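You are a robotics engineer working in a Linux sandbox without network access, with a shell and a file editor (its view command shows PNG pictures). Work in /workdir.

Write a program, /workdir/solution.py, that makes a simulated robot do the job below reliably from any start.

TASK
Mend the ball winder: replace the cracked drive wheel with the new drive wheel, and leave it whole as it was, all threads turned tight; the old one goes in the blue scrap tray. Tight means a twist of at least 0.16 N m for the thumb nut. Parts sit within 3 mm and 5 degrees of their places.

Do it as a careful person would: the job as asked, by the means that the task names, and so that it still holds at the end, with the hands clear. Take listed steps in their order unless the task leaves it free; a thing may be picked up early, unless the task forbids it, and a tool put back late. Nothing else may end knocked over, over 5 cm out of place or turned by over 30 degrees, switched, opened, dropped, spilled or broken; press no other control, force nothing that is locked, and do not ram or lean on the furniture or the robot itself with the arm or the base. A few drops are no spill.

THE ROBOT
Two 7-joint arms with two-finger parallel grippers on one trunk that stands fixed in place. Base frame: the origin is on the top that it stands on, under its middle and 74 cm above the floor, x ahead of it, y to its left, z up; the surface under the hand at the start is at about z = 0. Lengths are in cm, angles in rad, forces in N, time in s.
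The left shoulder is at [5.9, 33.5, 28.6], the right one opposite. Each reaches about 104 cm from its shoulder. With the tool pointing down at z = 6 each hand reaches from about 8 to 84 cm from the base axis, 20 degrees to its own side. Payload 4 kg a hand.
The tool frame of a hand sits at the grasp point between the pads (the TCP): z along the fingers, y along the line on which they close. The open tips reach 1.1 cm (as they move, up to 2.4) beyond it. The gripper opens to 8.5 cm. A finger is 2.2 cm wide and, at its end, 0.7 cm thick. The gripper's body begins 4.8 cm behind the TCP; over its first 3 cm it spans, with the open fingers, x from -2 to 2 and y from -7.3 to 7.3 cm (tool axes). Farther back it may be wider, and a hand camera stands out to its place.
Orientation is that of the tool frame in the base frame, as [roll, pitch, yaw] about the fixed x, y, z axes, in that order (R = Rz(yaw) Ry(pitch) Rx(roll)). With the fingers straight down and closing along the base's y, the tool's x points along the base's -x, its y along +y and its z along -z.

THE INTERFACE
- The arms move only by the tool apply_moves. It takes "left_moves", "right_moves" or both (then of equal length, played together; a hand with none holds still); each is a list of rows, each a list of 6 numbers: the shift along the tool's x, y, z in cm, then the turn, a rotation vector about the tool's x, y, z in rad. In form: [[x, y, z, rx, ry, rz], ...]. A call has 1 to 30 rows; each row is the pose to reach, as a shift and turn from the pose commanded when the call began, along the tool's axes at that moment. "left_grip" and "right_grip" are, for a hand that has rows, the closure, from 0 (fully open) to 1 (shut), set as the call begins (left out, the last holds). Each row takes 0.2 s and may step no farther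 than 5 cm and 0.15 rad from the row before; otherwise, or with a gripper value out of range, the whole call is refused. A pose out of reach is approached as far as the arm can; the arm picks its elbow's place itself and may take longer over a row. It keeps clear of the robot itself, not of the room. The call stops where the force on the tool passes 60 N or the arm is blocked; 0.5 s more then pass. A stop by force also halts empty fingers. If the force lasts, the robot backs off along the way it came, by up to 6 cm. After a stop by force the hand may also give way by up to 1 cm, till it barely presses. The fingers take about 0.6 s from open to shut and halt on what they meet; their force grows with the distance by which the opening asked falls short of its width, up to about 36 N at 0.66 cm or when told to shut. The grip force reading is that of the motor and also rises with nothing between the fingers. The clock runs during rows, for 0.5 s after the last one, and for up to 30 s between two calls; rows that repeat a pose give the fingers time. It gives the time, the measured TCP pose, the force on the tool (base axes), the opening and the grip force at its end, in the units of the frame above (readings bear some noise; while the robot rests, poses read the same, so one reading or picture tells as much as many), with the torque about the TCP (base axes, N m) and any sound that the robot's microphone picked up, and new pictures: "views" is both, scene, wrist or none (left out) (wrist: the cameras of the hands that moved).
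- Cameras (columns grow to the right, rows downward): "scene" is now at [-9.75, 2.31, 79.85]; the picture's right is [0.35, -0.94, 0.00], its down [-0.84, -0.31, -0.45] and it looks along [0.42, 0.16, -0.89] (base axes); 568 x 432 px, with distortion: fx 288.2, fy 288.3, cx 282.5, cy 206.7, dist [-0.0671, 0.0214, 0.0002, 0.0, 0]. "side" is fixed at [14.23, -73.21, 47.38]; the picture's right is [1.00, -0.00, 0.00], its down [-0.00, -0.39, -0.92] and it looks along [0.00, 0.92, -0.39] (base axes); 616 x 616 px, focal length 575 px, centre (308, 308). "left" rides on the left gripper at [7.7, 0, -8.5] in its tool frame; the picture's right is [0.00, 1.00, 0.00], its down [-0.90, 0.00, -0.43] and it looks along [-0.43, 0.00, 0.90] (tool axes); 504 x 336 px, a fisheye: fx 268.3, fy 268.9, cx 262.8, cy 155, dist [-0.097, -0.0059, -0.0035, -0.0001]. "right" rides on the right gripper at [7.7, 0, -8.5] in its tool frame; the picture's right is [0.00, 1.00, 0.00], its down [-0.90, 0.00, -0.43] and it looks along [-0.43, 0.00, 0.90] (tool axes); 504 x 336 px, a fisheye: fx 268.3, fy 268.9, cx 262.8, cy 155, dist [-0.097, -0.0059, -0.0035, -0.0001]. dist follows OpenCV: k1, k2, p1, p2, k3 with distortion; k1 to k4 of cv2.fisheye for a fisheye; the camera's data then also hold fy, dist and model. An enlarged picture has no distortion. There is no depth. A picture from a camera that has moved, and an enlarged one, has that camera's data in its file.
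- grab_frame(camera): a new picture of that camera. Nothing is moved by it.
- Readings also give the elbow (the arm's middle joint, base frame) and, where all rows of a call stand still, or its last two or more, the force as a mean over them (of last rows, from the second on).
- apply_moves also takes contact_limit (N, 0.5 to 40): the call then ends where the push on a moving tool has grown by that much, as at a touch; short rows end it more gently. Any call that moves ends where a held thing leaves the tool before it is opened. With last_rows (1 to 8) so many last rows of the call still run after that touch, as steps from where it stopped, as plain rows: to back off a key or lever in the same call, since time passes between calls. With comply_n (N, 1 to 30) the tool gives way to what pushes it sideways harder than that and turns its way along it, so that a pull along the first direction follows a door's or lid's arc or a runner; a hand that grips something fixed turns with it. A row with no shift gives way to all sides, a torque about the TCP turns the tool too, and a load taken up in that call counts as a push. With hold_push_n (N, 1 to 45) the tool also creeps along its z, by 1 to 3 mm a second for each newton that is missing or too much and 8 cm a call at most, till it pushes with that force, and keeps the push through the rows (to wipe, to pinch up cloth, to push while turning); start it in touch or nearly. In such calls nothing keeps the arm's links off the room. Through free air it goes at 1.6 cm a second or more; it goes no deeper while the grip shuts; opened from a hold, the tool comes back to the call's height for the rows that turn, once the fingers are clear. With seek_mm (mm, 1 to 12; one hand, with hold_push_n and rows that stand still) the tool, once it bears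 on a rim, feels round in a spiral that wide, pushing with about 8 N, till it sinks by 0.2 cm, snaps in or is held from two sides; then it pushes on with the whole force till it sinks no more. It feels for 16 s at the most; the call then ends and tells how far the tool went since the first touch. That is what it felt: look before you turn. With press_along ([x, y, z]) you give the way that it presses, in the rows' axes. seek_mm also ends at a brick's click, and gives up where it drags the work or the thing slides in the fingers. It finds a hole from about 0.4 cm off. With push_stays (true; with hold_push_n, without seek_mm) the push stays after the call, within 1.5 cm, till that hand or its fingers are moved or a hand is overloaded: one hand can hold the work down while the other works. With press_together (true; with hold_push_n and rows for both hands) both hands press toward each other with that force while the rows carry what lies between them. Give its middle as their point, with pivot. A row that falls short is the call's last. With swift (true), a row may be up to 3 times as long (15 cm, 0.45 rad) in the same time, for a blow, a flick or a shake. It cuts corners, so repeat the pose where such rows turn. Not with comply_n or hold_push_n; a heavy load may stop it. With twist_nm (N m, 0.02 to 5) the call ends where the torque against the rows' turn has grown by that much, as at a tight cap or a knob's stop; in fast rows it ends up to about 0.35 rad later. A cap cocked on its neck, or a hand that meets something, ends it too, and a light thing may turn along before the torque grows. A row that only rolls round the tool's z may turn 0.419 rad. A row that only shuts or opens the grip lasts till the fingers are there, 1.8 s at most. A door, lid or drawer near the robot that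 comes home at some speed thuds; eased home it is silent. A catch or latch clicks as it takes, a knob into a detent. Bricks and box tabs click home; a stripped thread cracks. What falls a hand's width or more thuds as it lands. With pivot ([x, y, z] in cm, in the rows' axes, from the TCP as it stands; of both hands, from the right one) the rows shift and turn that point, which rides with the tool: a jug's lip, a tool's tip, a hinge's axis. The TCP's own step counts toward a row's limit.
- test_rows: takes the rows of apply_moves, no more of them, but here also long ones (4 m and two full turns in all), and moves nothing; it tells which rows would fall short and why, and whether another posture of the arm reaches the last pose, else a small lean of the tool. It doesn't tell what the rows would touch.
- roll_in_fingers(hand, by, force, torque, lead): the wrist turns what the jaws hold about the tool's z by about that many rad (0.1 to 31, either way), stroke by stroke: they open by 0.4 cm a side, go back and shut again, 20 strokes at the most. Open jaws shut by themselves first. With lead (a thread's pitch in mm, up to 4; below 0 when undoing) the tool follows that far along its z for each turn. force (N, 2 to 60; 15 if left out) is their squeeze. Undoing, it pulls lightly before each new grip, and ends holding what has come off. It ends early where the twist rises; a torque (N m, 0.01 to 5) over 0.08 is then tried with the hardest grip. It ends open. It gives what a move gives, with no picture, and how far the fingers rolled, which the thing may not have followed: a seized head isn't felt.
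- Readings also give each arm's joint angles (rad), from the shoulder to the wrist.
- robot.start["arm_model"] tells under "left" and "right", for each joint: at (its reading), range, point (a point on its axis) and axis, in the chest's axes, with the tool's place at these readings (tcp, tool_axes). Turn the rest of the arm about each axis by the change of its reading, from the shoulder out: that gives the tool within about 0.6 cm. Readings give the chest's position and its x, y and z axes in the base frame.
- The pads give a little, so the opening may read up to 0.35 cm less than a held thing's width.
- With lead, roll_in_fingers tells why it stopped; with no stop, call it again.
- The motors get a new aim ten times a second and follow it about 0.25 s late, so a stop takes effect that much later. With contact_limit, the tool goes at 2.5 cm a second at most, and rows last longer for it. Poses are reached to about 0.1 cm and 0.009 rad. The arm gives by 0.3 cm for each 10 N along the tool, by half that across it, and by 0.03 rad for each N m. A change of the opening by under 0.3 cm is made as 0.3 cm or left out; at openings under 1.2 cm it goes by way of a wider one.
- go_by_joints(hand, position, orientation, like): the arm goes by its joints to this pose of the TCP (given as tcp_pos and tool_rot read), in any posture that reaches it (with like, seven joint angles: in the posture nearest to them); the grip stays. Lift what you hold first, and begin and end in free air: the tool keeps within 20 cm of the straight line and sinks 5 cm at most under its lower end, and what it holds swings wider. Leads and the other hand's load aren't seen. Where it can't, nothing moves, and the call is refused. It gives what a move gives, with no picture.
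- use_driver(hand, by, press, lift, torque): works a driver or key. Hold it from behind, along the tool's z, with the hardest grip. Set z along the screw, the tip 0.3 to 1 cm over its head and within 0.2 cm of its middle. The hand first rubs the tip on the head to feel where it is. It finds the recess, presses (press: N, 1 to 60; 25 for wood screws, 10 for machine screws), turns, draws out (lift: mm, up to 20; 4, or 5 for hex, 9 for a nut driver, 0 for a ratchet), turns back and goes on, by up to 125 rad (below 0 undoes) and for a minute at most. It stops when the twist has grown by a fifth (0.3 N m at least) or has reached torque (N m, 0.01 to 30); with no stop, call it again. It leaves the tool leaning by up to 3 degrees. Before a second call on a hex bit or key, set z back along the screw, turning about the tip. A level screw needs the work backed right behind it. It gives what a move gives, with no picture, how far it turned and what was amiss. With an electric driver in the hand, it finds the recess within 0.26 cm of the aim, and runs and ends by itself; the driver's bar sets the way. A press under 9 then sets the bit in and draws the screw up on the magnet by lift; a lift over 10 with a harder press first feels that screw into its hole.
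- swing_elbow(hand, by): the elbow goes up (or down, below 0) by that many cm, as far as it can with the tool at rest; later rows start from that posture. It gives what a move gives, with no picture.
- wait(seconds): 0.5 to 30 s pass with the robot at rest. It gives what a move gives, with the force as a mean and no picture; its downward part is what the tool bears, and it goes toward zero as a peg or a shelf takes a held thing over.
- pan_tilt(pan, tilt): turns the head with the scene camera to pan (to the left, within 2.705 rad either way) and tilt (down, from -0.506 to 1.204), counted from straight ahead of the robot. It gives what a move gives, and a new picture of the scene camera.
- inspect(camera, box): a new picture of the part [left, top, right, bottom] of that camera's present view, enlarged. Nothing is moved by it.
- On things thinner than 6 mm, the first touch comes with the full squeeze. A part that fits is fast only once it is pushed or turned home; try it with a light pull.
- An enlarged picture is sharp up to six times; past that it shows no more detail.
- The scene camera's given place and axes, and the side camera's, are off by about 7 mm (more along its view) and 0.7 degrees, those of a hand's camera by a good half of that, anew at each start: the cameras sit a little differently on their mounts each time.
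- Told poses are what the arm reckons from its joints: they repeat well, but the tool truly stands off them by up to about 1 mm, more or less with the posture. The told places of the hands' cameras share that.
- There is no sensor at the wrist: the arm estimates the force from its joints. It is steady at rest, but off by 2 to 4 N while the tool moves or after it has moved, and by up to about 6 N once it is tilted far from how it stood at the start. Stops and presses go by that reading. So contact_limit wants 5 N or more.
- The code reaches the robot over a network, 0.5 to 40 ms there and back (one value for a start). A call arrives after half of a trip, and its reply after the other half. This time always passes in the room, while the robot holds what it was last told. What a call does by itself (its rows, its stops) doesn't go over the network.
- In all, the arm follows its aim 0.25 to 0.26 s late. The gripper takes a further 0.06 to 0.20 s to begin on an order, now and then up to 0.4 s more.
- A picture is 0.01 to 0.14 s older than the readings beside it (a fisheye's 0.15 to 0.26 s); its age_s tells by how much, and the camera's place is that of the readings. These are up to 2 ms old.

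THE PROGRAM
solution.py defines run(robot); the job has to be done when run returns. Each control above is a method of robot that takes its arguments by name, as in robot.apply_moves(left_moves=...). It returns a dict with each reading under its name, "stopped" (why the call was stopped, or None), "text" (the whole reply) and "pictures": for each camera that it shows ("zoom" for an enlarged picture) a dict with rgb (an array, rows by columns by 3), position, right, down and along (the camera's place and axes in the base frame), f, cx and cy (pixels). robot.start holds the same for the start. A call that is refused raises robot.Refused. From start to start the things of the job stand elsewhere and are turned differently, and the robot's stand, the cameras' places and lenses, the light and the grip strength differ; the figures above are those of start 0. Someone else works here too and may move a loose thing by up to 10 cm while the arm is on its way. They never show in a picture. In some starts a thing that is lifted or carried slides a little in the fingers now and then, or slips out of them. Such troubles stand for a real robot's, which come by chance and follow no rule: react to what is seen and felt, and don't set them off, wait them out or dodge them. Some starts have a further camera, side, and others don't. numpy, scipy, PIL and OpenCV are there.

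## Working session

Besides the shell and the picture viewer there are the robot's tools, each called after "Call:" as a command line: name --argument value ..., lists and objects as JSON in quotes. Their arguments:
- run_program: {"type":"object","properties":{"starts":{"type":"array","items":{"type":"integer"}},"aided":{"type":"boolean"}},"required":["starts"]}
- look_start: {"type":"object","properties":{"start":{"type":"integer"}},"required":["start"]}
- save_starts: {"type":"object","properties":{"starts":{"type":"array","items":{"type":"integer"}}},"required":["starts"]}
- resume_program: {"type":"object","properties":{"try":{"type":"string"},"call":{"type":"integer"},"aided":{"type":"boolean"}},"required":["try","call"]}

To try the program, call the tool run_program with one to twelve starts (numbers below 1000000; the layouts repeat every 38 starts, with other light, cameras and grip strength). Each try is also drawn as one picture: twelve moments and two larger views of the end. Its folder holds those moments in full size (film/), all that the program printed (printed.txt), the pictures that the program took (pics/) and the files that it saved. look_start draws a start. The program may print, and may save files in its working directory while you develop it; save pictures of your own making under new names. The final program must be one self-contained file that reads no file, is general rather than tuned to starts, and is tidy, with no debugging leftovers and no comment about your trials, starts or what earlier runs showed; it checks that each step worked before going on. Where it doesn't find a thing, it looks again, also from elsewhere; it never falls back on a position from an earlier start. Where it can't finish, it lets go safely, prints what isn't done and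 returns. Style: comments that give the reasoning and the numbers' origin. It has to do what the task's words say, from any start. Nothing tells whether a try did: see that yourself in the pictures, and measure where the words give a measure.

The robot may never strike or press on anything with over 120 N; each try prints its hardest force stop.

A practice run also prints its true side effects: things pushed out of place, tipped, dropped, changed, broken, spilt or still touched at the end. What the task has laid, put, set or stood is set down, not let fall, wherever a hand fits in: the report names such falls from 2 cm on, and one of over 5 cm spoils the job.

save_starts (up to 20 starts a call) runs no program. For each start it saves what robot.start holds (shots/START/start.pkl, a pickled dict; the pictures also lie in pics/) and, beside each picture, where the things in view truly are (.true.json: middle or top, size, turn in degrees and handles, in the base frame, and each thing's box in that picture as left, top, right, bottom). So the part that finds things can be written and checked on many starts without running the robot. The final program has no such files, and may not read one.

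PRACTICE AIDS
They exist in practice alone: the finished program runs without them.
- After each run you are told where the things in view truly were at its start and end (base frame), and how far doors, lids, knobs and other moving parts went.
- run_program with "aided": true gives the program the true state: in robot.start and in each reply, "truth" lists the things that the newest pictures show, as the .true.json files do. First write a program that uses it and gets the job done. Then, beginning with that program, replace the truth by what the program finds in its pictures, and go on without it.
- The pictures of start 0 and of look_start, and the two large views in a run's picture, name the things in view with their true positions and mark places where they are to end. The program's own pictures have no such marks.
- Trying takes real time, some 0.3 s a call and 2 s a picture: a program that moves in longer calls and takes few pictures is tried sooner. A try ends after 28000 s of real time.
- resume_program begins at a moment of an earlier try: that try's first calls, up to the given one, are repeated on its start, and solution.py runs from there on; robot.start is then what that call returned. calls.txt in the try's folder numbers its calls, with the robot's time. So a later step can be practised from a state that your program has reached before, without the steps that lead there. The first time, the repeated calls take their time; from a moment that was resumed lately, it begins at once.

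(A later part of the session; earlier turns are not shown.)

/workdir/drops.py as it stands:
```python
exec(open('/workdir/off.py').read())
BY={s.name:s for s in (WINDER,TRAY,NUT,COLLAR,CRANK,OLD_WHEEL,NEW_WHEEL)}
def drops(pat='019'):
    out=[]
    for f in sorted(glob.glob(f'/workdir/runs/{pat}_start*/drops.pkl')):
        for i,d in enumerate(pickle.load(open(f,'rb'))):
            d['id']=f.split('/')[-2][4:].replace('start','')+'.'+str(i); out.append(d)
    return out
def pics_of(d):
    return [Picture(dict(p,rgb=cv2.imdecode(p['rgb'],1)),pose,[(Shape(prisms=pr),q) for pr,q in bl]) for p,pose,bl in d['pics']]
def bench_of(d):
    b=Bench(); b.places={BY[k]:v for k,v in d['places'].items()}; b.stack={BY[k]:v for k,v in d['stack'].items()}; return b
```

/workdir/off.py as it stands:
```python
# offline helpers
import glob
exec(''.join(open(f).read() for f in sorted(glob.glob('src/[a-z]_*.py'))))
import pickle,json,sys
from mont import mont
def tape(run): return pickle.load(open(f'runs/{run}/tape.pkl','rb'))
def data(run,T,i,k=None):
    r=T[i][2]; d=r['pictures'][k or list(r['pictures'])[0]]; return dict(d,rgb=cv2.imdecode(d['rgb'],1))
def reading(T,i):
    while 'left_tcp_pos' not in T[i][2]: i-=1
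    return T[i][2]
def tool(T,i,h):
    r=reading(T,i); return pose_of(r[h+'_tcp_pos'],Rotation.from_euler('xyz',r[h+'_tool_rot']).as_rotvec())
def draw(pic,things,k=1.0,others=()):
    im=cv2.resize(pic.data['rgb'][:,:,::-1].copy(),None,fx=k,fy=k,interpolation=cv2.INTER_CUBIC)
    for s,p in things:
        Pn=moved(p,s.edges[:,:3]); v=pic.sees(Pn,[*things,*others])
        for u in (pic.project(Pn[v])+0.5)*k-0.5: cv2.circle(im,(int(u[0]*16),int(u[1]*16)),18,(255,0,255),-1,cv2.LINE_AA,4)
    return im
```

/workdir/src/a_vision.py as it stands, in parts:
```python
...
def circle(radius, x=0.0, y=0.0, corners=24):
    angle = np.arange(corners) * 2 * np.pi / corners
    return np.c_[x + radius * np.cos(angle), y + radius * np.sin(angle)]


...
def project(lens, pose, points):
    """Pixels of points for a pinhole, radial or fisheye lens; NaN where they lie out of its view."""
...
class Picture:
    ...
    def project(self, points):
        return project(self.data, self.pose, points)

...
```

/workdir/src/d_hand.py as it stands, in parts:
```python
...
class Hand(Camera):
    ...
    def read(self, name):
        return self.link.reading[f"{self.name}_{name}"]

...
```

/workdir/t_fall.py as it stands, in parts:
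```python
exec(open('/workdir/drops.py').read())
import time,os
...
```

Call:
run_program --starts '[114,115,117,119,120,122,124,126,128,130,132,133]' --aided true

```text
start 114: the program ran to its end; ended at 1389 s after 1076 calls; force stops 0; side effects: none; picture: runs/022_start114/film.png
truly, at the start (base frame, cm): ball winder base middle [21.0, 12.3, 6.9], turned -40.0 degrees; drive wheel middle [14.3, -16.3, 1.4], turned 150.0 degrees; crank middle [27.4, 6.8, 6.6], turned -40.0 degrees; collar middle [25.4, 8.5, 6.1], turned -40.0 degrees; thumb nut middle [25.4, 8.5, 7.2], turned -40.0 degrees; cracked drive wheel middle [25.4, 8.5, 4.2], turned -40.0 degrees; blue scrap tray top [20.2, 35.0, 0.4], turned -90.0 degrees; wound wool ball middle [46.5, 43.0, 3.2], turned -40.0 degrees; wound wool ball middle [55.5, 60.0, 3.2], turned 10.0 degrees; wound wool ball middle [28.5, 58.0, 3.2], turned -90.0 degrees; leaflet middle [52.1, 5.0, 13.3], turned -84.0 degrees; scrap tray middle [20.2, 35.0, 1.0], turned -90.0 degrees
truly, at the end (base frame, cm): ball winder base middle [21.1, 12.3, 6.9], turned -40.0 degrees; drive wheel middle [14.3, -16.3, 1.4], turned 150.0 degrees; crank middle [16.2, -4.7, 1.0], turned -82.0 degrees; collar middle [32.5, 20.0, 0.5], turned -23.0 degrees; thumb nut middle [33.5, -4.0, 0.7], turned -115.0 degrees; cracked drive wheel middle [25.5, 8.6, 4.2], turned -40.0 degrees; blue scrap tray top [20.2, 35.0, 0.4], turned -90.0 degrees; wound wool ball middle [28.5, 58.0, 3.2], turned -90.0 degrees; wound wool ball middle [28.5, -48.0, 3.2], turned 60.0 degrees; wound wool ball middle [46.5, -33.0, 3.2], turned 110.0 degrees; wound wool ball middle [55.5, -50.0, 3.2], turned 160.0 degrees; wound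 wool ball middle [46.5, 43.0, 3.2], turned -40.0 degrees; scrap tray middle [20.2, 35.0, 1.0], turned -90.0 degrees; wound wool ball middle [55.5, 60.0, 3.2], turned 10.0 degrees
Trying again: dropped crank.
Trying again: the fingers have missed the crank.
Trying again: the fingers have missed the crank.
STOP the crank lies where I can't grip it
calls 1076 sim 1388.7 real 1376

start 115: the program ran to its end; ended at 605 s after 459 calls; force stops 0; side effects: none; picture: runs/022_start115/film.png
truly, at the start (base frame, cm): ball winder base middle [19.4, 1.9, 6.9], turned -138.0 degrees; drive wheel middle [19.9, -18.4, 1.4], turned -115.0 degrees; crank middle [13.2, -3.7, 6.6], turned -138.0 degrees; collar middle [15.1, -1.9, 6.1], turned -138.0 degrees; thumb nut middle [15.1, -1.9, 7.2], turned -138.0 degrees; cracked drive wheel middle [15.1, -1.9, 4.2], turned -138.0 degrees; blue scrap tray top [20.2, 25.0, 0.4], turned -90.0 degrees; leaflet middle [49.7, -6.6, 13.3], turned -72.0 degrees; wound wool ball middle [46.5, 33.0, 3.2], turned -40.0 degrees; scrap tray middle [20.2, 25.0, 1.0], turned -90.0 degrees
truly, at the end (base frame, cm): ball winder base middle [19.5, 1.9, 6.9], turned -137.0 degrees; drive wheel middle [15.4, -1.9, 4.2], turned -138.0 degrees; crank middle [13.4, -3.7, 6.6], turned -138.0 degrees; collar middle [15.3, -1.9, 6.1], turned -122.0 degrees; thumb nut middle [15.3, -2.0, 7.2], turned -117.0 degrees; cracked drive wheel middle [20.4, 25.1, 1.8], turned 61.0 degrees; blue scrap tray top [20.2, 25.0, 0.4], turned -90.0 degrees; wound wool ball middle [28.5, -58.0, 3.2], turned 60.0 degrees; wound wool ball middle [28.5, 48.0, 3.2], turned -90.0 degrees; wound wool ball middle [46.5, 33.0, 3.2], turned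 -40.0 degrees; wound wool ball middle [46.5, -43.0, 3.2], turned 110.0 degrees; wound wool ball middle [55.5, 50.0, 3.2], turned 10.0 degrees; wound wool ball middle [55.5, -60.0, 3.2], turned 160.0 degrees
Trying again: dropped thumb nut.
Trying again: dropped collar.
Trying again: dropped crank.
DONE
calls 459 sim 605.4 real 716

start 117: the program ran to its end; ended at 1103 s after 855 calls; force stops 0; side effects: none; picture: runs/022_start117/film.png
truly, at the start (base frame, cm): ball winder base middle [28.2, 9.6, 6.9], turned -99.0 degrees; drive wheel middle [21.2, -20.4, 1.4], turned 133.0 degrees; crank middle [26.8, 1.3, 6.6], turned -99.0 degrees; collar middle [27.3, 3.9, 6.1], turned -99.0 degrees; thumb nut middle [27.3, 3.9, 7.2], turned -99.0 degrees; cracked drive wheel middle [27.3, 3.9, 4.2], turned -99.0 degrees; blue scrap tray top [25.2, 40.0, 0.4], turned -90.0 degrees; leaflet middle [54.3, 17.0, 13.3], turned -90.0 degrees; wound wool ball middle [51.5, 48.0, 3.2], turned -40.0 degrees; wound wool ball middle [51.5, -28.0, 3.2], turned 110.0 degrees; scrap tray middle [25.2, 40.0, 1.0], turned -90.0 degrees
truly, at the end (base frame, cm): ball winder base middle [28.1, 9.5, 6.9], turned -100.0 degrees; drive wheel middle [27.1, 3.9, 4.2], turned 80.0 degrees; crank middle [26.6, 1.2, 6.6], turned -100.0 degrees; collar middle [27.1, 3.8, 6.1], turned 141.0 degrees; thumb nut middle [27.1, 3.8, 7.2], turned -64.0 degrees; cracked drive wheel middle [25.2, 40.2, 1.8], turned -90.0 degrees; blue scrap tray top [25.2, 40.0, 0.4], turned -90.0 degrees; wound wool ball middle [33.5, -43.0, 3.2], turned 60.0 degrees; wound wool ball middle [33.5, 63.0, 3.2], turned -90.0 degrees; scrap tray middle [25.2, 40.0, 1.0], turned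 -90.0 degrees; wound wool ball middle [60.5, -45.0, 3.2], turned 160.0 degrees; wound wool ball middle [51.5, -28.0, 3.2], turned 110.0 degrees
Trying again: dropped collar.
Trying again: the collar has slipped out of the fingers.
Trying again: dropped crank.
Trying again: dropped crank.
DONE
calls 855 sim 1103.3 real 1145

start 119: the program ran to its end; ended at 901 s after 726 calls; force stops 0; side effects: none; picture: runs/022_start119/film.png
truly, at the start (base frame, cm): ball winder base middle [12.5, 4.7, 6.9], turned 83.0 degrees; drive wheel middle [22.7, 33.5, 1.4], turned -6.0 degrees; crank middle [13.5, 13.0, 6.6], turned 83.0 degrees; collar middle [13.2, 10.4, 6.1], turned 83.0 degrees; thumb nut middle [13.2, 10.4, 7.2], turned 83.0 degrees; cracked drive wheel middle [13.2, 10.4, 4.2], turned 83.0 degrees; blue scrap tray top [4.8, -20.0, 0.4], turned 90.0 degrees
truly, at the end (base frame, cm): ball winder base middle [12.6, 4.7, 6.9], turned 83.0 degrees; drive wheel middle [13.3, 10.4, 4.2], turned 83.0 degrees; crank middle [13.7, 13.0, 6.6], turned 83.0 degrees; collar middle [13.3, 10.4, 6.1], turned 115.0 degrees; thumb nut middle [13.3, 10.5, 7.2], turned 67.0 degrees; cracked drive wheel middle [4.4, -20.0, 1.8], turned -108.0 degrees; blue scrap tray top [4.8, -20.0, 0.4], turned 90.0 degrees; wound wool ball middle [-3.5, 63.0, 3.2], turned -120.0 degrees
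Trying again: dropped thumb nut.
Trying again: dropped crank.
Trying again: the fingers have missed the crank.
Trying again: dropped crank.
DONE
calls 726 sim 900.6 real 982

start 120: the program ran to its end; ended at 702 s after 574 calls; force stops 0; side effects: none; picture: runs/022_start120/film.png
truly, at the start (base frame, cm): ball winder base middle [12.9, -5.8, 6.9], turned -92.0 degrees; drive wheel middle [26.7, -46.4, 1.4], turned 140.0 degrees; crank middle [12.7, -14.2, 6.6], turned -92.0 degrees; collar middle [12.8, -11.6, 6.1], turned -92.0 degrees; thumb nut middle [12.8, -11.6, 7.2], turned -92.0 degrees; cracked drive wheel middle [12.8, -11.6, 4.2], turned -92.0 degrees; blue scrap tray top [25.2, 15.0, 0.4], turned -90.0 degrees; wound wool ball middle [51.5, -53.0, 3.2], turned 110.0 degrees; leaflet middle [58.6, -12.9, 13.3], turned -89.0 degrees; wound wool ball middle [33.5, -68.0, 3.2], turned 60.0 degrees; wound wool ball middle [60.5, -70.0, 3.2], turned 160.0 degrees; wound wool ball middle [51.5, 23.0, 3.2], turned -40.0 degrees
truly, at the end (base frame, cm): ball winder base middle [12.9, -5.8, 6.9], turned -92.0 degrees; drive wheel middle [12.7, -11.5, 4.2], turned 178.0 degrees; crank middle [12.5, -14.2, 6.6], turned -92.0 degrees; collar middle [12.8, -11.6, 6.1], turned -80.0 degrees; thumb nut middle [12.7, -11.6, 7.2], turned 121.0 degrees; cracked drive wheel middle [25.3, 15.0, 1.8], turned -44.0 degrees; blue scrap tray top [25.2, 15.0, 0.4], turned -90.0 degrees; wound wool ball middle [33.5, 38.0, 3.2], turned -90.0 degrees; wound wool ball middle [33.5, -68.0, 3.2], turned 60.0 degrees; wound wool ball middle [51.5, 23.0, 3.2], turned -40.0 degrees; wound wool ball middle [60.5, 40.0, 3.2], turned 10.0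 degrees; scrap tray middle [25.2, 15.0, 1.0], turned -90.0 degrees; wound wool ball middle [51.5, -53.0, 3.2], turned 110.0 degrees
Trying again: dropped thumb nut.
Trying again: dropped collar.
Trying again: the fingers have missed the crank.
Trying again: dropped crank.
Trying again: the collar sits askew in the fingers.
DONE
calls 574 sim 702.2 real 814

start 122: the program ran to its end; ended at 569 s after 466 calls; force stops 0; side effects: none; picture: runs/022_start122/film.png
truly, at the start (base frame, cm): ball winder base middle [17.5, -7.7, 6.9], turned -62.0 degrees; drive wheel middle [35.9, -26.1, 1.4], turned -115.0 degrees; crank middle [21.5, -15.1, 6.6], turned -62.0 degrees; collar middle [20.2, -12.8, 6.1], turned -62.0 degrees; thumb nut middle [20.2, -12.8, 7.2], turned -62.0 degrees; cracked drive wheel middle [20.2, -12.8, 4.2], turned -62.0 degrees; blue scrap tray top [25.2, 30.0, 0.4], turned -90.0 degrees; leaflet middle [51.5, 4.3, 13.3], turned -94.0 degrees; wound wool ball middle [51.5, -38.0, 3.2], turned 110.0 degrees; wound wool ball middle [60.5, -55.0, 3.2], turned 160.0 degrees; wound wool ball middle [33.5, -53.0, 3.2], turned 60.0 degrees
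truly, at the end (base frame, cm): ball winder base middle [17.6, -7.7, 6.9], turned -62.0 degrees; drive wheel middle [26.3, -17.8, 1.5], turned -116.0 degrees; crank middle [23.4, -26.8, 2.4], turned -116.0 degrees; collar middle [5.5, -14.0, 0.5], turned -84.0 degrees; thumb nut middle [34.2, -1.7, 0.7], turned -113.0 degrees; cracked drive wheel middle [25.4, 30.0, 1.8], turned 1.0 degrees; blue scrap tray top [25.2, 30.0, 0.4], turned -90.0 degrees; wound wool ball middle [33.5, 53.0, 3.2], turned -90.0 degrees; wound wool ball middle [33.5, -53.0, 3.2], turned 60.0 degrees; wound wool ball middle [51.5, -38.0, 3.2], turned 110.0 degrees; wound wool ball middle [51.5, 38.0, 3.2], turned -40.0 degrees; scrap tray middle [25.2, 30.0, 1.0], turned -90.0 degrees; wound wool ball middle [60.5, -55.0, 3.2], turned 160.0 degrees; wound wool ball middle [60.5, 55.0, 3.2], turned 10.0 degrees
Trying again: dropped thumb nut.
Trying again: dropped new wheel.
Trying again: the fingers have missed the new wheel.
Trying again: the fingers have missed the new wheel.
Trying again: the fingers have missed the new wheel.
Trying again: the fingers have missed the new wheel.
Trying again: the fingers have missed the new wheel.
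STOP it went wrong six times
calls 466 sim 569.0 real 626

start 124: the program ran to its end; ended at 827 s after 647 calls; force stops 0; side effects: none; picture: runs/022_start124/film.png
truly, at the start (base frame, cm): ball winder base middle [26.2, -17.1, 6.9], turned -43.0 degrees; drive wheel middle [18.9, -40.6, 1.4], turned 50.0 degrees; crank middle [32.4, -22.8, 6.6], turned -43.0 degrees; collar middle [30.4, -21.0, 6.1], turned -43.0 degrees; thumb nut middle [30.4, -21.0, 7.2], turned -43.0 degrees; cracked drive wheel middle [30.4, -21.0, 4.2], turned -43.0 degrees; blue scrap tray top [20.2, 15.0, 0.4], turned -90.0 degrees; wound wool ball middle [46.5, -53.0, 3.2], turned 110.0 degrees; leaflet middle [51.0, -15.1, 13.3], turned -94.0 degrees; wound wool ball middle [28.5, -68.0, 3.2], turned 60.0 degrees; wound wool ball middle [55.5, -70.0, 3.2], turned 160.0 degrees; wound wool ball middle [46.5, 23.0, 3.2], turned -40.0 degrees
truly, at the end (base frame, cm): ball winder base middle [26.2, -17.1, 6.9], turned -43.0 degrees; drive wheel middle [30.4, -21.1, 4.2], turned 137.0 degrees; crank middle [32.4, -22.9, 6.6], turned -42.0 degrees; collar middle [30.5, -21.0, 6.1], turned -51.0 degrees; thumb nut middle [30.4, -21.0, 7.2], turned -142.0 degrees; cracked drive wheel middle [20.3, 15.2, 1.8], turned -121.0 degrees; blue scrap tray top [20.2, 15.0, 0.4], turned -90.0 degrees; wound wool ball middle [28.5, 38.0, 3.2], turned -90.0 degrees; wound wool ball middle [28.5, -68.0, 3.2], turned 60.0 degrees; wound wool ball middle [46.5, 23.0, 3.2], turned -40.0 degrees; wound wool ball middle [55.5, 40.0, 3.2], turned 10.0 degrees; wound wool ball middle [46.5, -53.0, 3.2], turned 110.0 degrees
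Trying again: dropped thumb nut.
Trying again: dropped collar.
Trying again: the fingers have missed the new wheel.
Trying again: dropped new wheel.
DONE
calls 647 sim 826.9 real 906

start 126: the program ran to its end; ended at 276 s after 200 calls; force stops 0; side effects: none; picture: runs/022_start126/film.png
truly, at the start (base frame, cm): ball winder base middle [32.4, -23.8, 6.9], turned -57.0 degrees; drive wheel middle [23.7, -51.4, 1.4], turned 121.0 degrees; crank middle [37.0, -30.8, 6.6], turned -57.0 degrees; collar middle [35.5, -28.6, 6.1], turned -57.0 degrees; thumb nut middle [35.5, -28.6, 7.2], turned -57.0 degrees; cracked drive wheel middle [35.5, -28.6, 4.2], turned -57.0 degrees; blue scrap tray top [25.2, 15.0, 0.4], turned -90.0 degrees; wound wool ball middle [51.5, -53.0, 3.2], turned 110.0 degrees; wound wool ball middle [33.5, -68.0, 3.2], turned 60.0 degrees; leaflet middle [60.5, -19.4, 13.3], turned -90.0 degrees; wound wool ball middle [60.5, -70.0, 3.2], turned 160.0 degrees; scrap tray middle [25.2, 15.0, 1.0], turned -90.0 degrees
truly, at the end (base frame, cm): ball winder base middle [32.4, -23.9, 6.9], turned -57.0 degrees; drive wheel middle [23.7, -51.4, 1.4], turned 121.0 degrees; crank middle [37.1, -30.9, 6.6], turned -57.0 degrees; collar middle [35.6, -28.7, 6.1], turned -58.0 degrees; thumb nut middle [9.1, -37.6, 1.4], turned 179.0 degrees; cracked drive wheel middle [35.6, -28.7, 4.2], turned -57.0 degrees; blue scrap tray top [25.2, 15.0, 0.4], turned -90.0 degrees; wound wool ball middle [33.5, 38.0, 3.2], turned -90.0 degrees; wound wool ball middle [33.5, -68.0, 3.2], turned 60.0 degrees; wound wool ball middle [51.5, 23.0, 3.2], turned -40.0 degrees; wound wool ball middle [60.5, 40.0, 3.2], turned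 10.0 degrees; scrap tray middle [25.2, 15.0, 1.0], turned -90.0 degrees; wound wool ball middle [51.5, -53.0, 3.2], turned 110.0 degrees
Trying again: dropped thumb nut.
STOP the thumb nut lies where I can't grip it
calls 200 sim 275.5 real 354

start 128: the program ran to its end; ended at 425 s after 319 calls; force stops 0; side effects: none; picture: runs/022_start128/film.png
truly, at the start (base frame, cm): ball winder base middle [15.0, 0.8, 6.9], turned 82.0 degrees; drive wheel middle [23.2, 22.8, 1.4], turned 141.0 degrees; crank middle [16.1, 9.1, 6.6], turned 82.0 degrees; collar middle [15.7, 6.5, 6.1], turned 82.0 degrees; thumb nut middle [15.7, 6.5, 7.2], turned 82.0 degrees; cracked drive wheel middle [15.7, 6.5, 4.2], turned 82.0 degrees; blue scrap tray top [4.8, -20.0, 0.4], turned 90.0 degrees
truly, at the end (base frame, cm): ball winder base middle [15.0, 0.8, 6.9], turned 82.0 degrees; drive wheel middle [23.2, 22.8, 1.4], turned 141.0 degrees; crank middle [16.1, 9.1, 6.6], turned 83.0 degrees; collar middle [13.3, 14.2, 1.2], turned -111.0 degrees; thumb nut middle [28.5, 1.0, 0.7], turned -13.0 degrees; cracked drive wheel middle [15.7, 6.5, 4.2], turned 82.0 degrees; blue scrap tray top [4.8, -20.0, 0.4], turned 90.0 degrees; wound wool ball middle [-3.5, 63.0, 3.2], turned -120.0 degrees
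Trying again: dropped collar.
STOP the collar lies where I can't grip it
calls 319 sim 424.7 real 482

start 130: the program ran to its end; ended at 818 s after 633 calls; force stops 0; side effects: none; picture: runs/022_start130/film.png
truly, at the start (base frame, cm): ball winder base middle [29.9, 27.2, 6.9], turned -74.0 degrees; drive wheel middle [8.2, 11.7, 1.4], turned -11.0 degrees; crank middle [32.1, 19.1, 6.6], turned -74.0 degrees; collar middle [31.4, 21.7, 6.1], turned -74.0 degrees; thumb nut middle [31.4, 21.7, 7.2], turned -74.0 degrees; cracked drive wheel middle [31.4, 21.7, 4.2], turned -74.0 degrees; blue scrap tray top [25.2, 50.0, 0.4], turned -90.0 degrees; leaflet middle [56.6, 20.0, 13.3], turned -101.0 degrees; scrap tray middle [25.2, 50.0, 1.0], turned -90.0 degrees; wound wool ball middle [51.5, 58.0, 3.2], turned -40.0 degrees; wound wool ball middle [33.5, 73.0, 3.2], turned -90.0 degrees; wound wool ball middle [51.5, -18.0, 3.2], turned 110.0 degrees
truly, at the end (base frame, cm): ball winder base middle [29.8, 27.1, 6.9], turned -75.0 degrees; drive wheel middle [31.2, 21.6, 4.2], turned -163.0 degrees; crank middle [32.0, 19.0, 6.6], turned -73.0 degrees; collar middle [31.3, 21.5, 6.1], turned -98.0 degrees; thumb nut middle [31.3, 21.6, 7.2], turned -108.0 degrees; cracked drive wheel middle [25.4, 50.1, 1.8], turned 135.0 degrees; blue scrap tray top [25.2, 50.0, 0.4], turned -90.0 degrees; wound wool ball middle [33.5, 73.0, 3.2], turned -90.0 degrees; scrap tray middle [25.2, 50.0, 1.0], turned -90.0 degrees; sealed dye tub middle [35.5, -75.0, 4.2], turned -110.0 degrees; wound wool ball middle [33.5, -33.0, 3.2], turned 60.0 degrees; wound wool ball middle [51.5, 58.0, 3.2], turned -40.0 degrees
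Trying again: dropped cracked wheel.
Trying again: the fingers have missed the cracked wheel.
Trying again: dropped new wheel.
Trying again: the new wheel has slipped out of the fingers.
Trying again: dropped collar.
DONE
calls 633 sim 818.4 real 920

start 132: the program ran to its end; ended at 252 s after 183 calls; force stops 0; side effects: none; picture: runs/022_start132/film.png
truly, at the start (base frame, cm): ball winder base middle [19.9, -16.7, 6.9], turned -90.0 degrees; drive wheel middle [30.9, -42.5, 1.4], turned -148.0 degrees; crank middle [19.9, -25.1, 6.6], turned -90.0 degrees; collar middle [19.9, -22.4, 6.1], turned -90.0 degrees; thumb nut middle [19.9, -22.4, 7.2], turned -90.0 degrees; cracked drive wheel middle [19.9, -22.4, 4.2], turned -90.0 degrees; blue scrap tray top [25.2, 15.0, 0.4], turned -90.0 degrees; leaflet middle [56.7, -16.6, 13.3], turned -101.0 degrees; wound wool ball middle [51.5, -53.0, 3.2], turned 110.0 degrees; wound wool ball middle [33.5, -68.0, 3.2], turned 60.0 degrees; wound wool ball middle [60.5, -70.0, 3.2], turned 160.0 degrees; wound wool ball middle [51.5, 23.0, 3.2], turned -40.0 degrees
truly, at the end (base frame, cm): ball winder base middle [19.9, -16.7, 6.9], turned -90.0 degrees; drive wheel middle [30.9, -42.5, 1.4], turned -148.0 degrees; crank middle [19.8, -25.1, 6.6], turned -91.0 degrees; collar middle [3.9, -5.5, 0.5], turned -154.0 degrees; thumb nut middle [33.5, -17.6, 0.7], turned -123.0 degrees; cracked drive wheel middle [19.9, -22.4, 4.2], turned -90.0 degrees; blue scrap tray top [25.2, 15.0, 0.4], turned -90.0 degrees; wound wool ball middle [33.5, 38.0, 3.2], turned -90.0 degrees; wound wool ball middle [33.5, -68.0, 3.2], turned 60.0 degrees; wound wool ball middle [51.5, 23.0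, 3.2], turned -40.0 degrees; wound wool ball middle [60.5, 40.0, 3.2], turned 10.0 degrees; scrap tray middle [25.2, 15.0, 1.0], turned -90.0 degrees; wound wool ball middle [51.5, -53.0, 3.2], turned 110.0 degrees
Trying again: dropped collar.
STOP the collar lies where I can't grip it
calls 183 sim 252.1 real 332

start 133: the program ran to its end; ended at 509 s after 438 calls; force stops 0; side effects: none; picture: runs/022_start133/film.png
truly, at the start (base frame, cm): ball winder base middle [19.8, 2.4, 6.9], turned -149.0 degrees; drive wheel middle [8.7, -19.7, 1.4], turned 177.0 degrees; crank middle [12.6, -1.9, 6.6], turned -149.0 degrees; collar middle [14.9, -0.6, 6.1], turned -149.0 degrees; thumb nut middle [14.9, -0.6, 7.2], turned -149.0 degrees; cracked drive wheel middle [14.9, -0.6, 4.2], turned -149.0 degrees; blue scrap tray top [25.2, 30.0, 0.4], turned -90.0 degrees; leaflet middle [54.6, -2.6, 13.3], turned -82.0 degrees; wound wool ball middle [51.5, 38.0, 3.2], turned -40.0 degrees; scrap tray middle [25.2, 30.0, 1.0], turned -90.0 degrees; wound wool ball middle [33.5, 53.0, 3.2], turned -90.0 degrees
truly, at the end (base frame, cm): ball winder base middle [19.7, 2.4, 6.9], turned -149.0 degrees; drive wheel middle [14.8, -0.5, 4.2], turned 120.0 degrees; crank middle [31.3, -20.9, 2.4], turned -60.0 degrees; collar middle [28.0, -8.7, 0.5], turned -134.0 degrees; thumb nut middle [19.1, -13.6, 0.7], turned 44.0 degrees; cracked drive wheel middle [25.3, 30.1, 1.8], turned -150.0 degrees; blue scrap tray top [25.2, 30.0, 0.4], turned -90.0 degrees; wound wool ball middle [33.5, 53.0, 3.2], turned -90.0 degrees; wound wool ball middle [33.5, -53.0, 3.2], turned 60.0 degrees; wound wool ball middle [51.5, 38.0, 3.2], turned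 -40.0 degrees; scrap tray middle [25.2, 30.0, 1.0], turned -90.0 degrees; wound wool ball middle [60.5, 55.0, 3.2], turned 10.0 degrees
Trying again: dropped thumb nut.
Trying again: dropped crank.
Trying again: the fingers have missed the crank.
Trying again: dropped crank.
STOP I can't reach the crank
calls 438 sim 508.8 real 572
```

```bash
cd /workdir && for s in 122 126 132 133; do echo == $s; grep -v "hub_turned\|stroke\|seated\|note_hold\|fit_load\|=====" runs/022_start$s/log.txt | sed '/Traceback/,$d' | cut -c1-200 | tail -$([ $s = 133 ] && echo 16 || echo 9); done
```

```text
== 122
[412] fallen new wheel r16 2.46/0.81 (26.35 -17.75 1.47 | 8.1 tilt 13.0) 2.45/0.81 (26.35 -17.75 1.48 | -6.8 tilt 13.0) true (26.30 -17.80 1.5 | -116 167)
[420] fallen new wheel r3 2.31/0.83 (26.35 -17.78 1.46 | 21.5 tilt 13.2) 2.31/0.83 (26.35 -17.78 1.46 | 21.6 tilt 13.2) true (26.30 -17.80 1.5 | -116 167)
[421] choose new wheel left lean 0.23 0.00 to (26.50 1.00 0.00 | 30.0 tilt 0.0)
[432] TROUBLE: the fingers have missed the new wheel
[442] fallen new wheel r16 2.36/0.71 (26.40 -17.76 1.61 | -83.2 tilt 11.3) 2.35/0.71 (26.35 -17.74 1.52 | -7.4 tilt 13.0) true (26.30 -17.80 1.5 | -116 167)
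[450] fallen new wheel r3 2.31/0.83 (26.35 -17.76 1.40 | 11.6 tilt 13.3) 2.31/0.83 (26.35 -17.76 1.40 | -155.9 tilt 13.3) true (26.30 -17.80 1.5 | -116 167)
[451] choose new wheel left lean 0.23 0.00 to (26.50 1.00 0.00 | 45.0 tilt 0.0)
[461] TROUBLE: the fingers have missed the new wheel
[461] IMPASSE: it went wrong six times
== 126
[141] fallen thumb nut r2 0.77/0.21 (57.28 -36.55 1.41 | 132.7 tilt 89.8) 0.69/0.15 (57.03 -36.96 1.41 | 161.3 tilt 90.3) true (9.10 -37.60 1.4 | 179 90)
[150] fallen thumb nut r2 0.53/0.11 (52.85 -36.92 1.40 | 164.2 tilt 90.3) true (9.10 -37.60 1.4 | 179 90)
[159] fallen thumb nut r16 1.44/0.30 (38.15 -28.76 5.97 | 6.2 tilt 137.0) 1.22/0.26 (39.71 -26.29 4.95 | -82.0 tilt 58.4) true (9.10 -37.60 1.4 | 179 90)
[167] fallen thumb nut r2 1.40/0.47 (39.56 -27.57 5.58 | -101.3 tilt 93.4) 1.21/0.37 (39.29 -27.89 5.59 | -37.4 tilt 88.6) true (9.10 -37.60 1.4 | 179 90)
[175] fallen thumb nut r16 0.98/0.24 (30.92 -27.85 5.66 | 151.9 tilt 86.8) 0.84/0.17 (30.62 -27.77 6.39 | 106.8 tilt 107.5) true (9.10 -37.60 1.4 | 179 90)
[183] fallen thumb nut r16 1.82/0.56 (9.04 -36.80 1.39 | -78.6 tilt 92.2) 1.75/0.47 (8.92 -38.60 1.38 | 171.9 tilt 88.3) true (9.10 -37.60 1.4 | 179 90)
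[195] fallen thumb nut r2 1.89/0.73 (9.12 -36.86 1.33 | -88.6 tilt 90.4) 1.79/0.68 (9.13 -36.85 1.34 | -92.6 tilt 90.2) true (9.10 -37.60 1.4 | 179 90)
[195] choose thumb nut NONE
[195] IMPASSE: the thumb nut lies where I can't grip it
== 132
[128] fallen collar r2 1.46/0.50 (20.62 -24.54 6.88 | 150.0 tilt 93.2) 1.14/0.47 (21.39 -23.73 8.61 | -87.7 tilt 58.6) true (3.90 -5.50 0.5 | -154 0)
[136] fallen collar r2 1.30/0.41 (20.14 -16.34 4.19 | 0.6 tilt 15.0) 1.25/0.60 (21.85 -15.23 7.87 | -144.9 tilt 72.5) true (3.90 -5.50 0.5 | -154 0)
[144] fallen collar r2 1.34/0.59 (21.70 -14.67 8.01 | -175.3 tilt 93.6) 1.19/0.36 (21.33 -14.43 7.16 | -2.3 tilt 9.6) true (3.90 -5.50 0.5 | -154 0)
[152] fallen collar r2 1.42/0.50 (20.65 -24.33 6.89 | 61.9 tilt 94.1) 1.13/0.29 (20.48 -25.27 6.91 | 162.2 tilt 89.6) true (3.90 -5.50 0.5 | -154 0)
[160] fallen collar r16 1.83/0.53 (48.11 -13.46 1.30 | -30.5 tilt 97.9) 1.80/0.47 (52.44 -18.35 1.28 | 70.8 tilt 97.1) true (3.90 -5.50 0.5 | -154 0)
[168] fallen collar r2 1.17/0.33 (47.92 -14.69 1.30 | -36.6 tilt 91.6) 1.12/0.30 (47.99 -14.29 1.32 | -14.1 tilt 91.3) true (3.90 -5.50 0.5 | -154 0)
[177] fallen collar r2 1.76/0.69 (51.44 -20.33 1.29 | 72.0 tilt 91.2) 1.30/0.55 (51.64 -19.58 1.29 | -89.8 tilt 90.5) true (3.90 -5.50 0.5 | -154 0)
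[177] choose collar NONE
[177] IMPASSE: the collar lies where I can't grip it
== 133
[367] grasp gap 3.19
[377] lower (28.92 -16.57 -0.00 | -59.9 tilt 0.1) [-0.6, 0.5, 1.3]
[381] match crank (28.91 -16.51 0.00 | -59.9 tilt 0.0) share 0.83 col 0.86 moved 0.06 true (28.88 -16.61 2.4 | -60 0)
[381] choose crank NONE
[382] choose crank left lean 0.00 0.00 to (37.00 -10.00 0.00 | -120.0 tilt 0.0)
[386] match crank (28.92 -16.51 0.00 | -60.2 tilt 0.0) share 0.72 col 0.87 moved 0.02 true (28.88 -16.61 2.4 | -60 0)
[394] grasp gap 3.19
[404] lower (37.00 -9.95 0.02 | -45.2 tilt 0.2) [-0.4, 0.6, 5.0]
[408] match crank (36.95 -9.90 0.00 | -44.9 tilt 0.0) share 0.87 col 0.88 moved 0.07 true (36.93 -10.03 2.4 | -45 0)
[408] choose crank NONE
[409] choose crank left lean 0.00 0.00 to (30.00 -18.50 0.00 | 0.0 tilt 0.0)
[413] match crank (36.96 -9.90 0.00 | -45.0 tilt 0.0) share 0.80 col 0.91 moved 0.01 true (36.93 -10.03 2.4 | -45 0)
[419] grasp gap 3.19
[429] lower (30.07 -18.48 -0.00 | -59.7 tilt 0.2) [0.5, 0.5, 2.4]
[433] match crank (30.05 -18.44 0.00 | -59.6 tilt 0.0) share 0.84 col 0.87 moved 0.05 true (29.98 -18.61 2.4 | -60 0)
[433] IMPASSE: I can't reach the crank
```

```bash
cd /workdir && for s in 114 128; do echo == $s; grep "DROP\|TROUBLE\|choose\|fallen" runs/022_start$s/log.txt | sed -n '/DROP/,$p' | awk '!/fallen/ || $5+0>1.3 || NR<4' | cut -c1-210 | tail -24; done; grep -B4 "askew" runs/022_start120/log.txt | cut -c1-200
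```

```text
== 114
[137] DROP crank (25.93 5.20 9.65 | -42.2 tilt 0.5) 3.3 from axle
[138] TROUBLE: dropped crank
[148] fallen crank r16 0.79/0.29 (16.91 9.49 4.92 | -109.2 tilt 101.6) 0.76/0.19 (23.24 13.90 6.59 | 9.8 tilt 87.5) true (15.83 -2.08 1.0 | -82 153)
[268] fallen crank r4 1.31/0.38 (49.23 -31.96 0.96 | 178.4 tilt 7.3) 1.25/0.36 (43.47 -32.58 0.51 | 10.2 tilt 13.2) true (15.83 -2.08 1.0 | -82 153)
[285] fallen crank r4 1.38/0.41 (50.78 -32.46 0.60 | -132.7 tilt 11.0) 1.29/0.33 (50.06 -36.18 1.89 | -16.7 tilt 89.5) true (15.83 -2.08 1.0 | -82 153)
[293] fallen crank r4 1.36/0.45 (50.06 -30.11 5.48 | -118.6 tilt 89.7) 1.18/0.35 (46.40 -36.09 0.94 | 123.4 tilt 7.7) true (15.83 -2.08 1.0 | -82 153)
[445] choose crank left lean 0.55 0.65 to (15.84 3.15 1.11 | -73.5 tilt 27.4)
[455] TROUBLE: the fingers have missed the crank
[579] fallen crank r4 1.34/0.46 (48.25 -30.52 2.38 | 52.1 tilt 89.7) 1.23/0.36 (49.95 -29.69 1.71 | 79.0 tilt 89.7) true (15.83 -2.08 1.0 | -82 153)
[587] fallen crank r4 1.46/0.56 (48.10 -30.42 2.13 | -110.1 tilt 90.8) 1.16/0.34 (45.21 -28.14 2.15 | 73.4 tilt 90.0) true (15.83 -2.08 1.0 | -82 153)
[764] choose crank right lean 0.30 0.70 to (39.72 -12.54 1.15 | -169.3 tilt 33.5)
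[776] TROUBLE: the fingers have missed the crank
[920] fallen crank r4 1.32/0.41 (44.33 -32.85 1.05 | -8.9 tilt 19.2) 1.31/0.40 (49.26 -32.85 1.40 | 178.0 tilt 18.4) true (15.83 -2.08 1.0 | -82 153)
[928] fallen crank r4 1.32/0.42 (48.05 -29.69 0.84 | -71.4 tilt 15.3) 1.26/0.37 (44.18 -33.18 0.16 | -0.3 tilt 6.4) true (15.83 -2.08 1.0 | -82 153)
[1071] choose crank NONE
== 128
[120] DROP collar (15.40 7.12 10.34 | 83.5 tilt 0.3) 0.7 from axle
[121] TROUBLE: dropped collar
[131] fallen collar r16 1.42/0.23 (19.53 23.52 2.69 | -18.6 tilt 90.3) 1.33/0.37 (4.15 0.32 1.28 | 175.6 tilt 89.9) true (13.30 14.20 1.2 | -111 90)
[173] fallen collar r16 1.36/0.34 (24.71 19.44 1.33 | 85.2 tilt 96.2) 1.11/0.12 (26.91 19.81 1.31 | -42.7 tilt 88.7) true (13.30 14.20 1.2 | -111 90)
[189] fallen collar r16 1.45/0.33 (26.36 21.07 1.30 | 143.5 tilt 91.3) 1.33/0.34 (7.33 29.50 1.32 | 101.4 tilt 93.1) true (13.30 14.20 1.2 | -111 90)
[208] fallen collar r16 2.05/0.76 (-13.34 25.47 1.30 | -19.0 tilt 97.8) 1.94/0.69 (-12.54 25.27 1.30 | -31.9 tilt 97.7) true (13.30 14.20 1.2 | -111 90)
[220] fallen collar r16 1.48/0.40 (4.96 -20.10 1.68 | -150.0 tilt 94.7) 1.47/0.50 (3.94 -1.44 1.31 | 157.7 tilt 90.8) true (13.30 14.20 1.2 | -111 90)
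[313] fallen collar r2 1.74/0.79 (1.55 74.70 1.81 | 41.9 tilt 125.7) 1.18/0.61 (2.18 73.49 1.95 | -147.5 tilt 54.4) true (13.30 14.20 1.2 | -111 90)
[313] choose collar NONE
[369] fit_load collar (0.17 -0.04 0.15 | -0.5 -1.8 -0.0) 0.26
[369] note_hold collar (0.17 -0.04 0.15 | -0.5 -1.8 -0.0)
[374] fit_load collar (0.06 -0.01 0.12 | -1.8 -6.6 0.0) 0.41
[374] fit_load collar (-0.01 0.01 -0.13 | -3.0 -10.8 -0.1) 0.33
[374] TROUBLE: the collar sits askew in the fingers
```

```bash
cd /workdir && cat > /tmp/v1.py <<'E'
exec(open('/workdir/drops.py').read())
D={d['id'].split('.')[0]+'@'+str(d['n']):d for d in drops(sys.argv[1])}
ims=[]
for k in sys.argv[2:]:
    d=D[k]; print(k,d['id'])
    for pic in pics_of(d):
        im=draw(pic,[(BY[d['part']],d['result'][0][2])] if d['result'] else [])
        if d['truth']:
            u=pic.project(np.array(d['truth']['centre'],float))
            if np.isfinite(u).all(): cv2.circle(im,tuple(u.astype(int)),30,(0,255,255),2)
        im=cv2.resize(im,(350,350),interpolation=cv2.INTER_AREA); cv2.putText(im,k,(5,20),0,0.7,(0,0,255),2); ims.append(im)
while len(ims)%4: ims.append(ims[0]*0)
cv2.imwrite('v/a.png',np.vstack([np.hstack(ims[i:i+4]) for i in range(0,min(len(ims),16),4)]))
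E
python3 /tmp/v1.py 022 114@148 122@420 126@195 128@131 128@313 132@177; grep "DROP\|r16" runs/022_start132/log.txt | cut -c1-170; grep "DROP" runs/022_start12[26]/log.txt runs/022_start133/log.txt; grep -B3 -A12 "DROP crank" runs/022_start133/log.txt | grep "choose\|short\|fallen" | cut -c1-230
```

```text
114@148 114.0
122@420 122.14
126@195 126.11
128@131 128.0
128@313 128.24
132@177 132.7
[109] DROP collar (19.30 -22.05 10.31 | -90.2 tilt 0.1) 0.6 from axle
[120] fallen collar r16 1.32/0.50 (19.91 -23.59 9.03 | 138.8 tilt 80.5) 1.16/0.36 (20.52 -15.33 5.88 | -86.4 tilt 88.3) true (3.90 -5.50 0.5 | -154 0)
[160] fallen collar r16 1.83/0.53 (48.11 -13.46 1.30 | -30.5 tilt 97.9) 1.80/0.47 (52.44 -18.35 1.28 | 70.8 tilt 97.1) true (3.90 -5.50 0.5 | -154 0)
runs/022_start122/log.txt:[83] DROP thumb nut (25.74 -6.91 8.51 | 90.8 tilt 0.2) 8.0 from axle
runs/022_start122/log.txt:[313] DROP new wheel (21.25 -13.33 10.23 | -54.2 tilt 0.2) 1.1 from axle
runs/022_start126/log.txt:[89] DROP thumb nut (35.14 -29.23 10.28 | 103.7 tilt 0.2) 0.7 from axle
runs/022_start133/log.txt:[86] DROP thumb nut (18.06 -6.20 8.71 | 22.4 tilt 0.2) 6.5 from axle
runs/022_start133/log.txt:[149] DROP crank (21.40 -9.93 8.65 | -142.8 tilt 0.5) 11.6 from axle
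runs/022_start133/log.txt:[309] DROP crank (25.66 -19.74 2.42 | -31.7 tilt 0.1) 22.1 from axle
[160] fallen crank r16 2.14/0.75 (20.60 -22.34 -0.14 | -36.6 tilt 0.0) 1.36/0.56 (38.97 -21.32 2.10 | -74.0 tilt 92.6) true (20.58 -22.51 2.4 | -37 0)
[168] fallen crank r4 2.15/0.81 (20.60 -22.38 -0.20 | -36.5 tilt 0.0) 2.15/0.81 (20.60 -22.38 -0.20 | -36.5 tilt 0.0) true (20.58 -22.51 2.4 | -37 0)
[172] choose cracked wheel right lean 0.00 0.00 to (25.26 28.64 0.40 | 60.1 tilt 0.0)
[320] fallen crank r16 2.03/0.62 (25.29 -19.23 -0.12 | -35.5 tilt 0.0) 0.94/0.16 (24.51 -18.61 1.70 | -94.2 tilt 89.9) true (25.26 -19.44 2.4 | -36 0)
[328] fallen crank r4 2.15/0.81 (25.29 -19.25 -0.13 | -35.5 tilt 0.0) 2.15/0.81 (25.29 -19.25 -0.13 | -35.5 tilt 0.0) true (25.26 -19.44 2.4 | -36 0)
[328] choose crank NONE
[329] choose crank left lean 0.00 0.00 to (37.00 -14.00 0.00 | -135.0 tilt 0.0)
```

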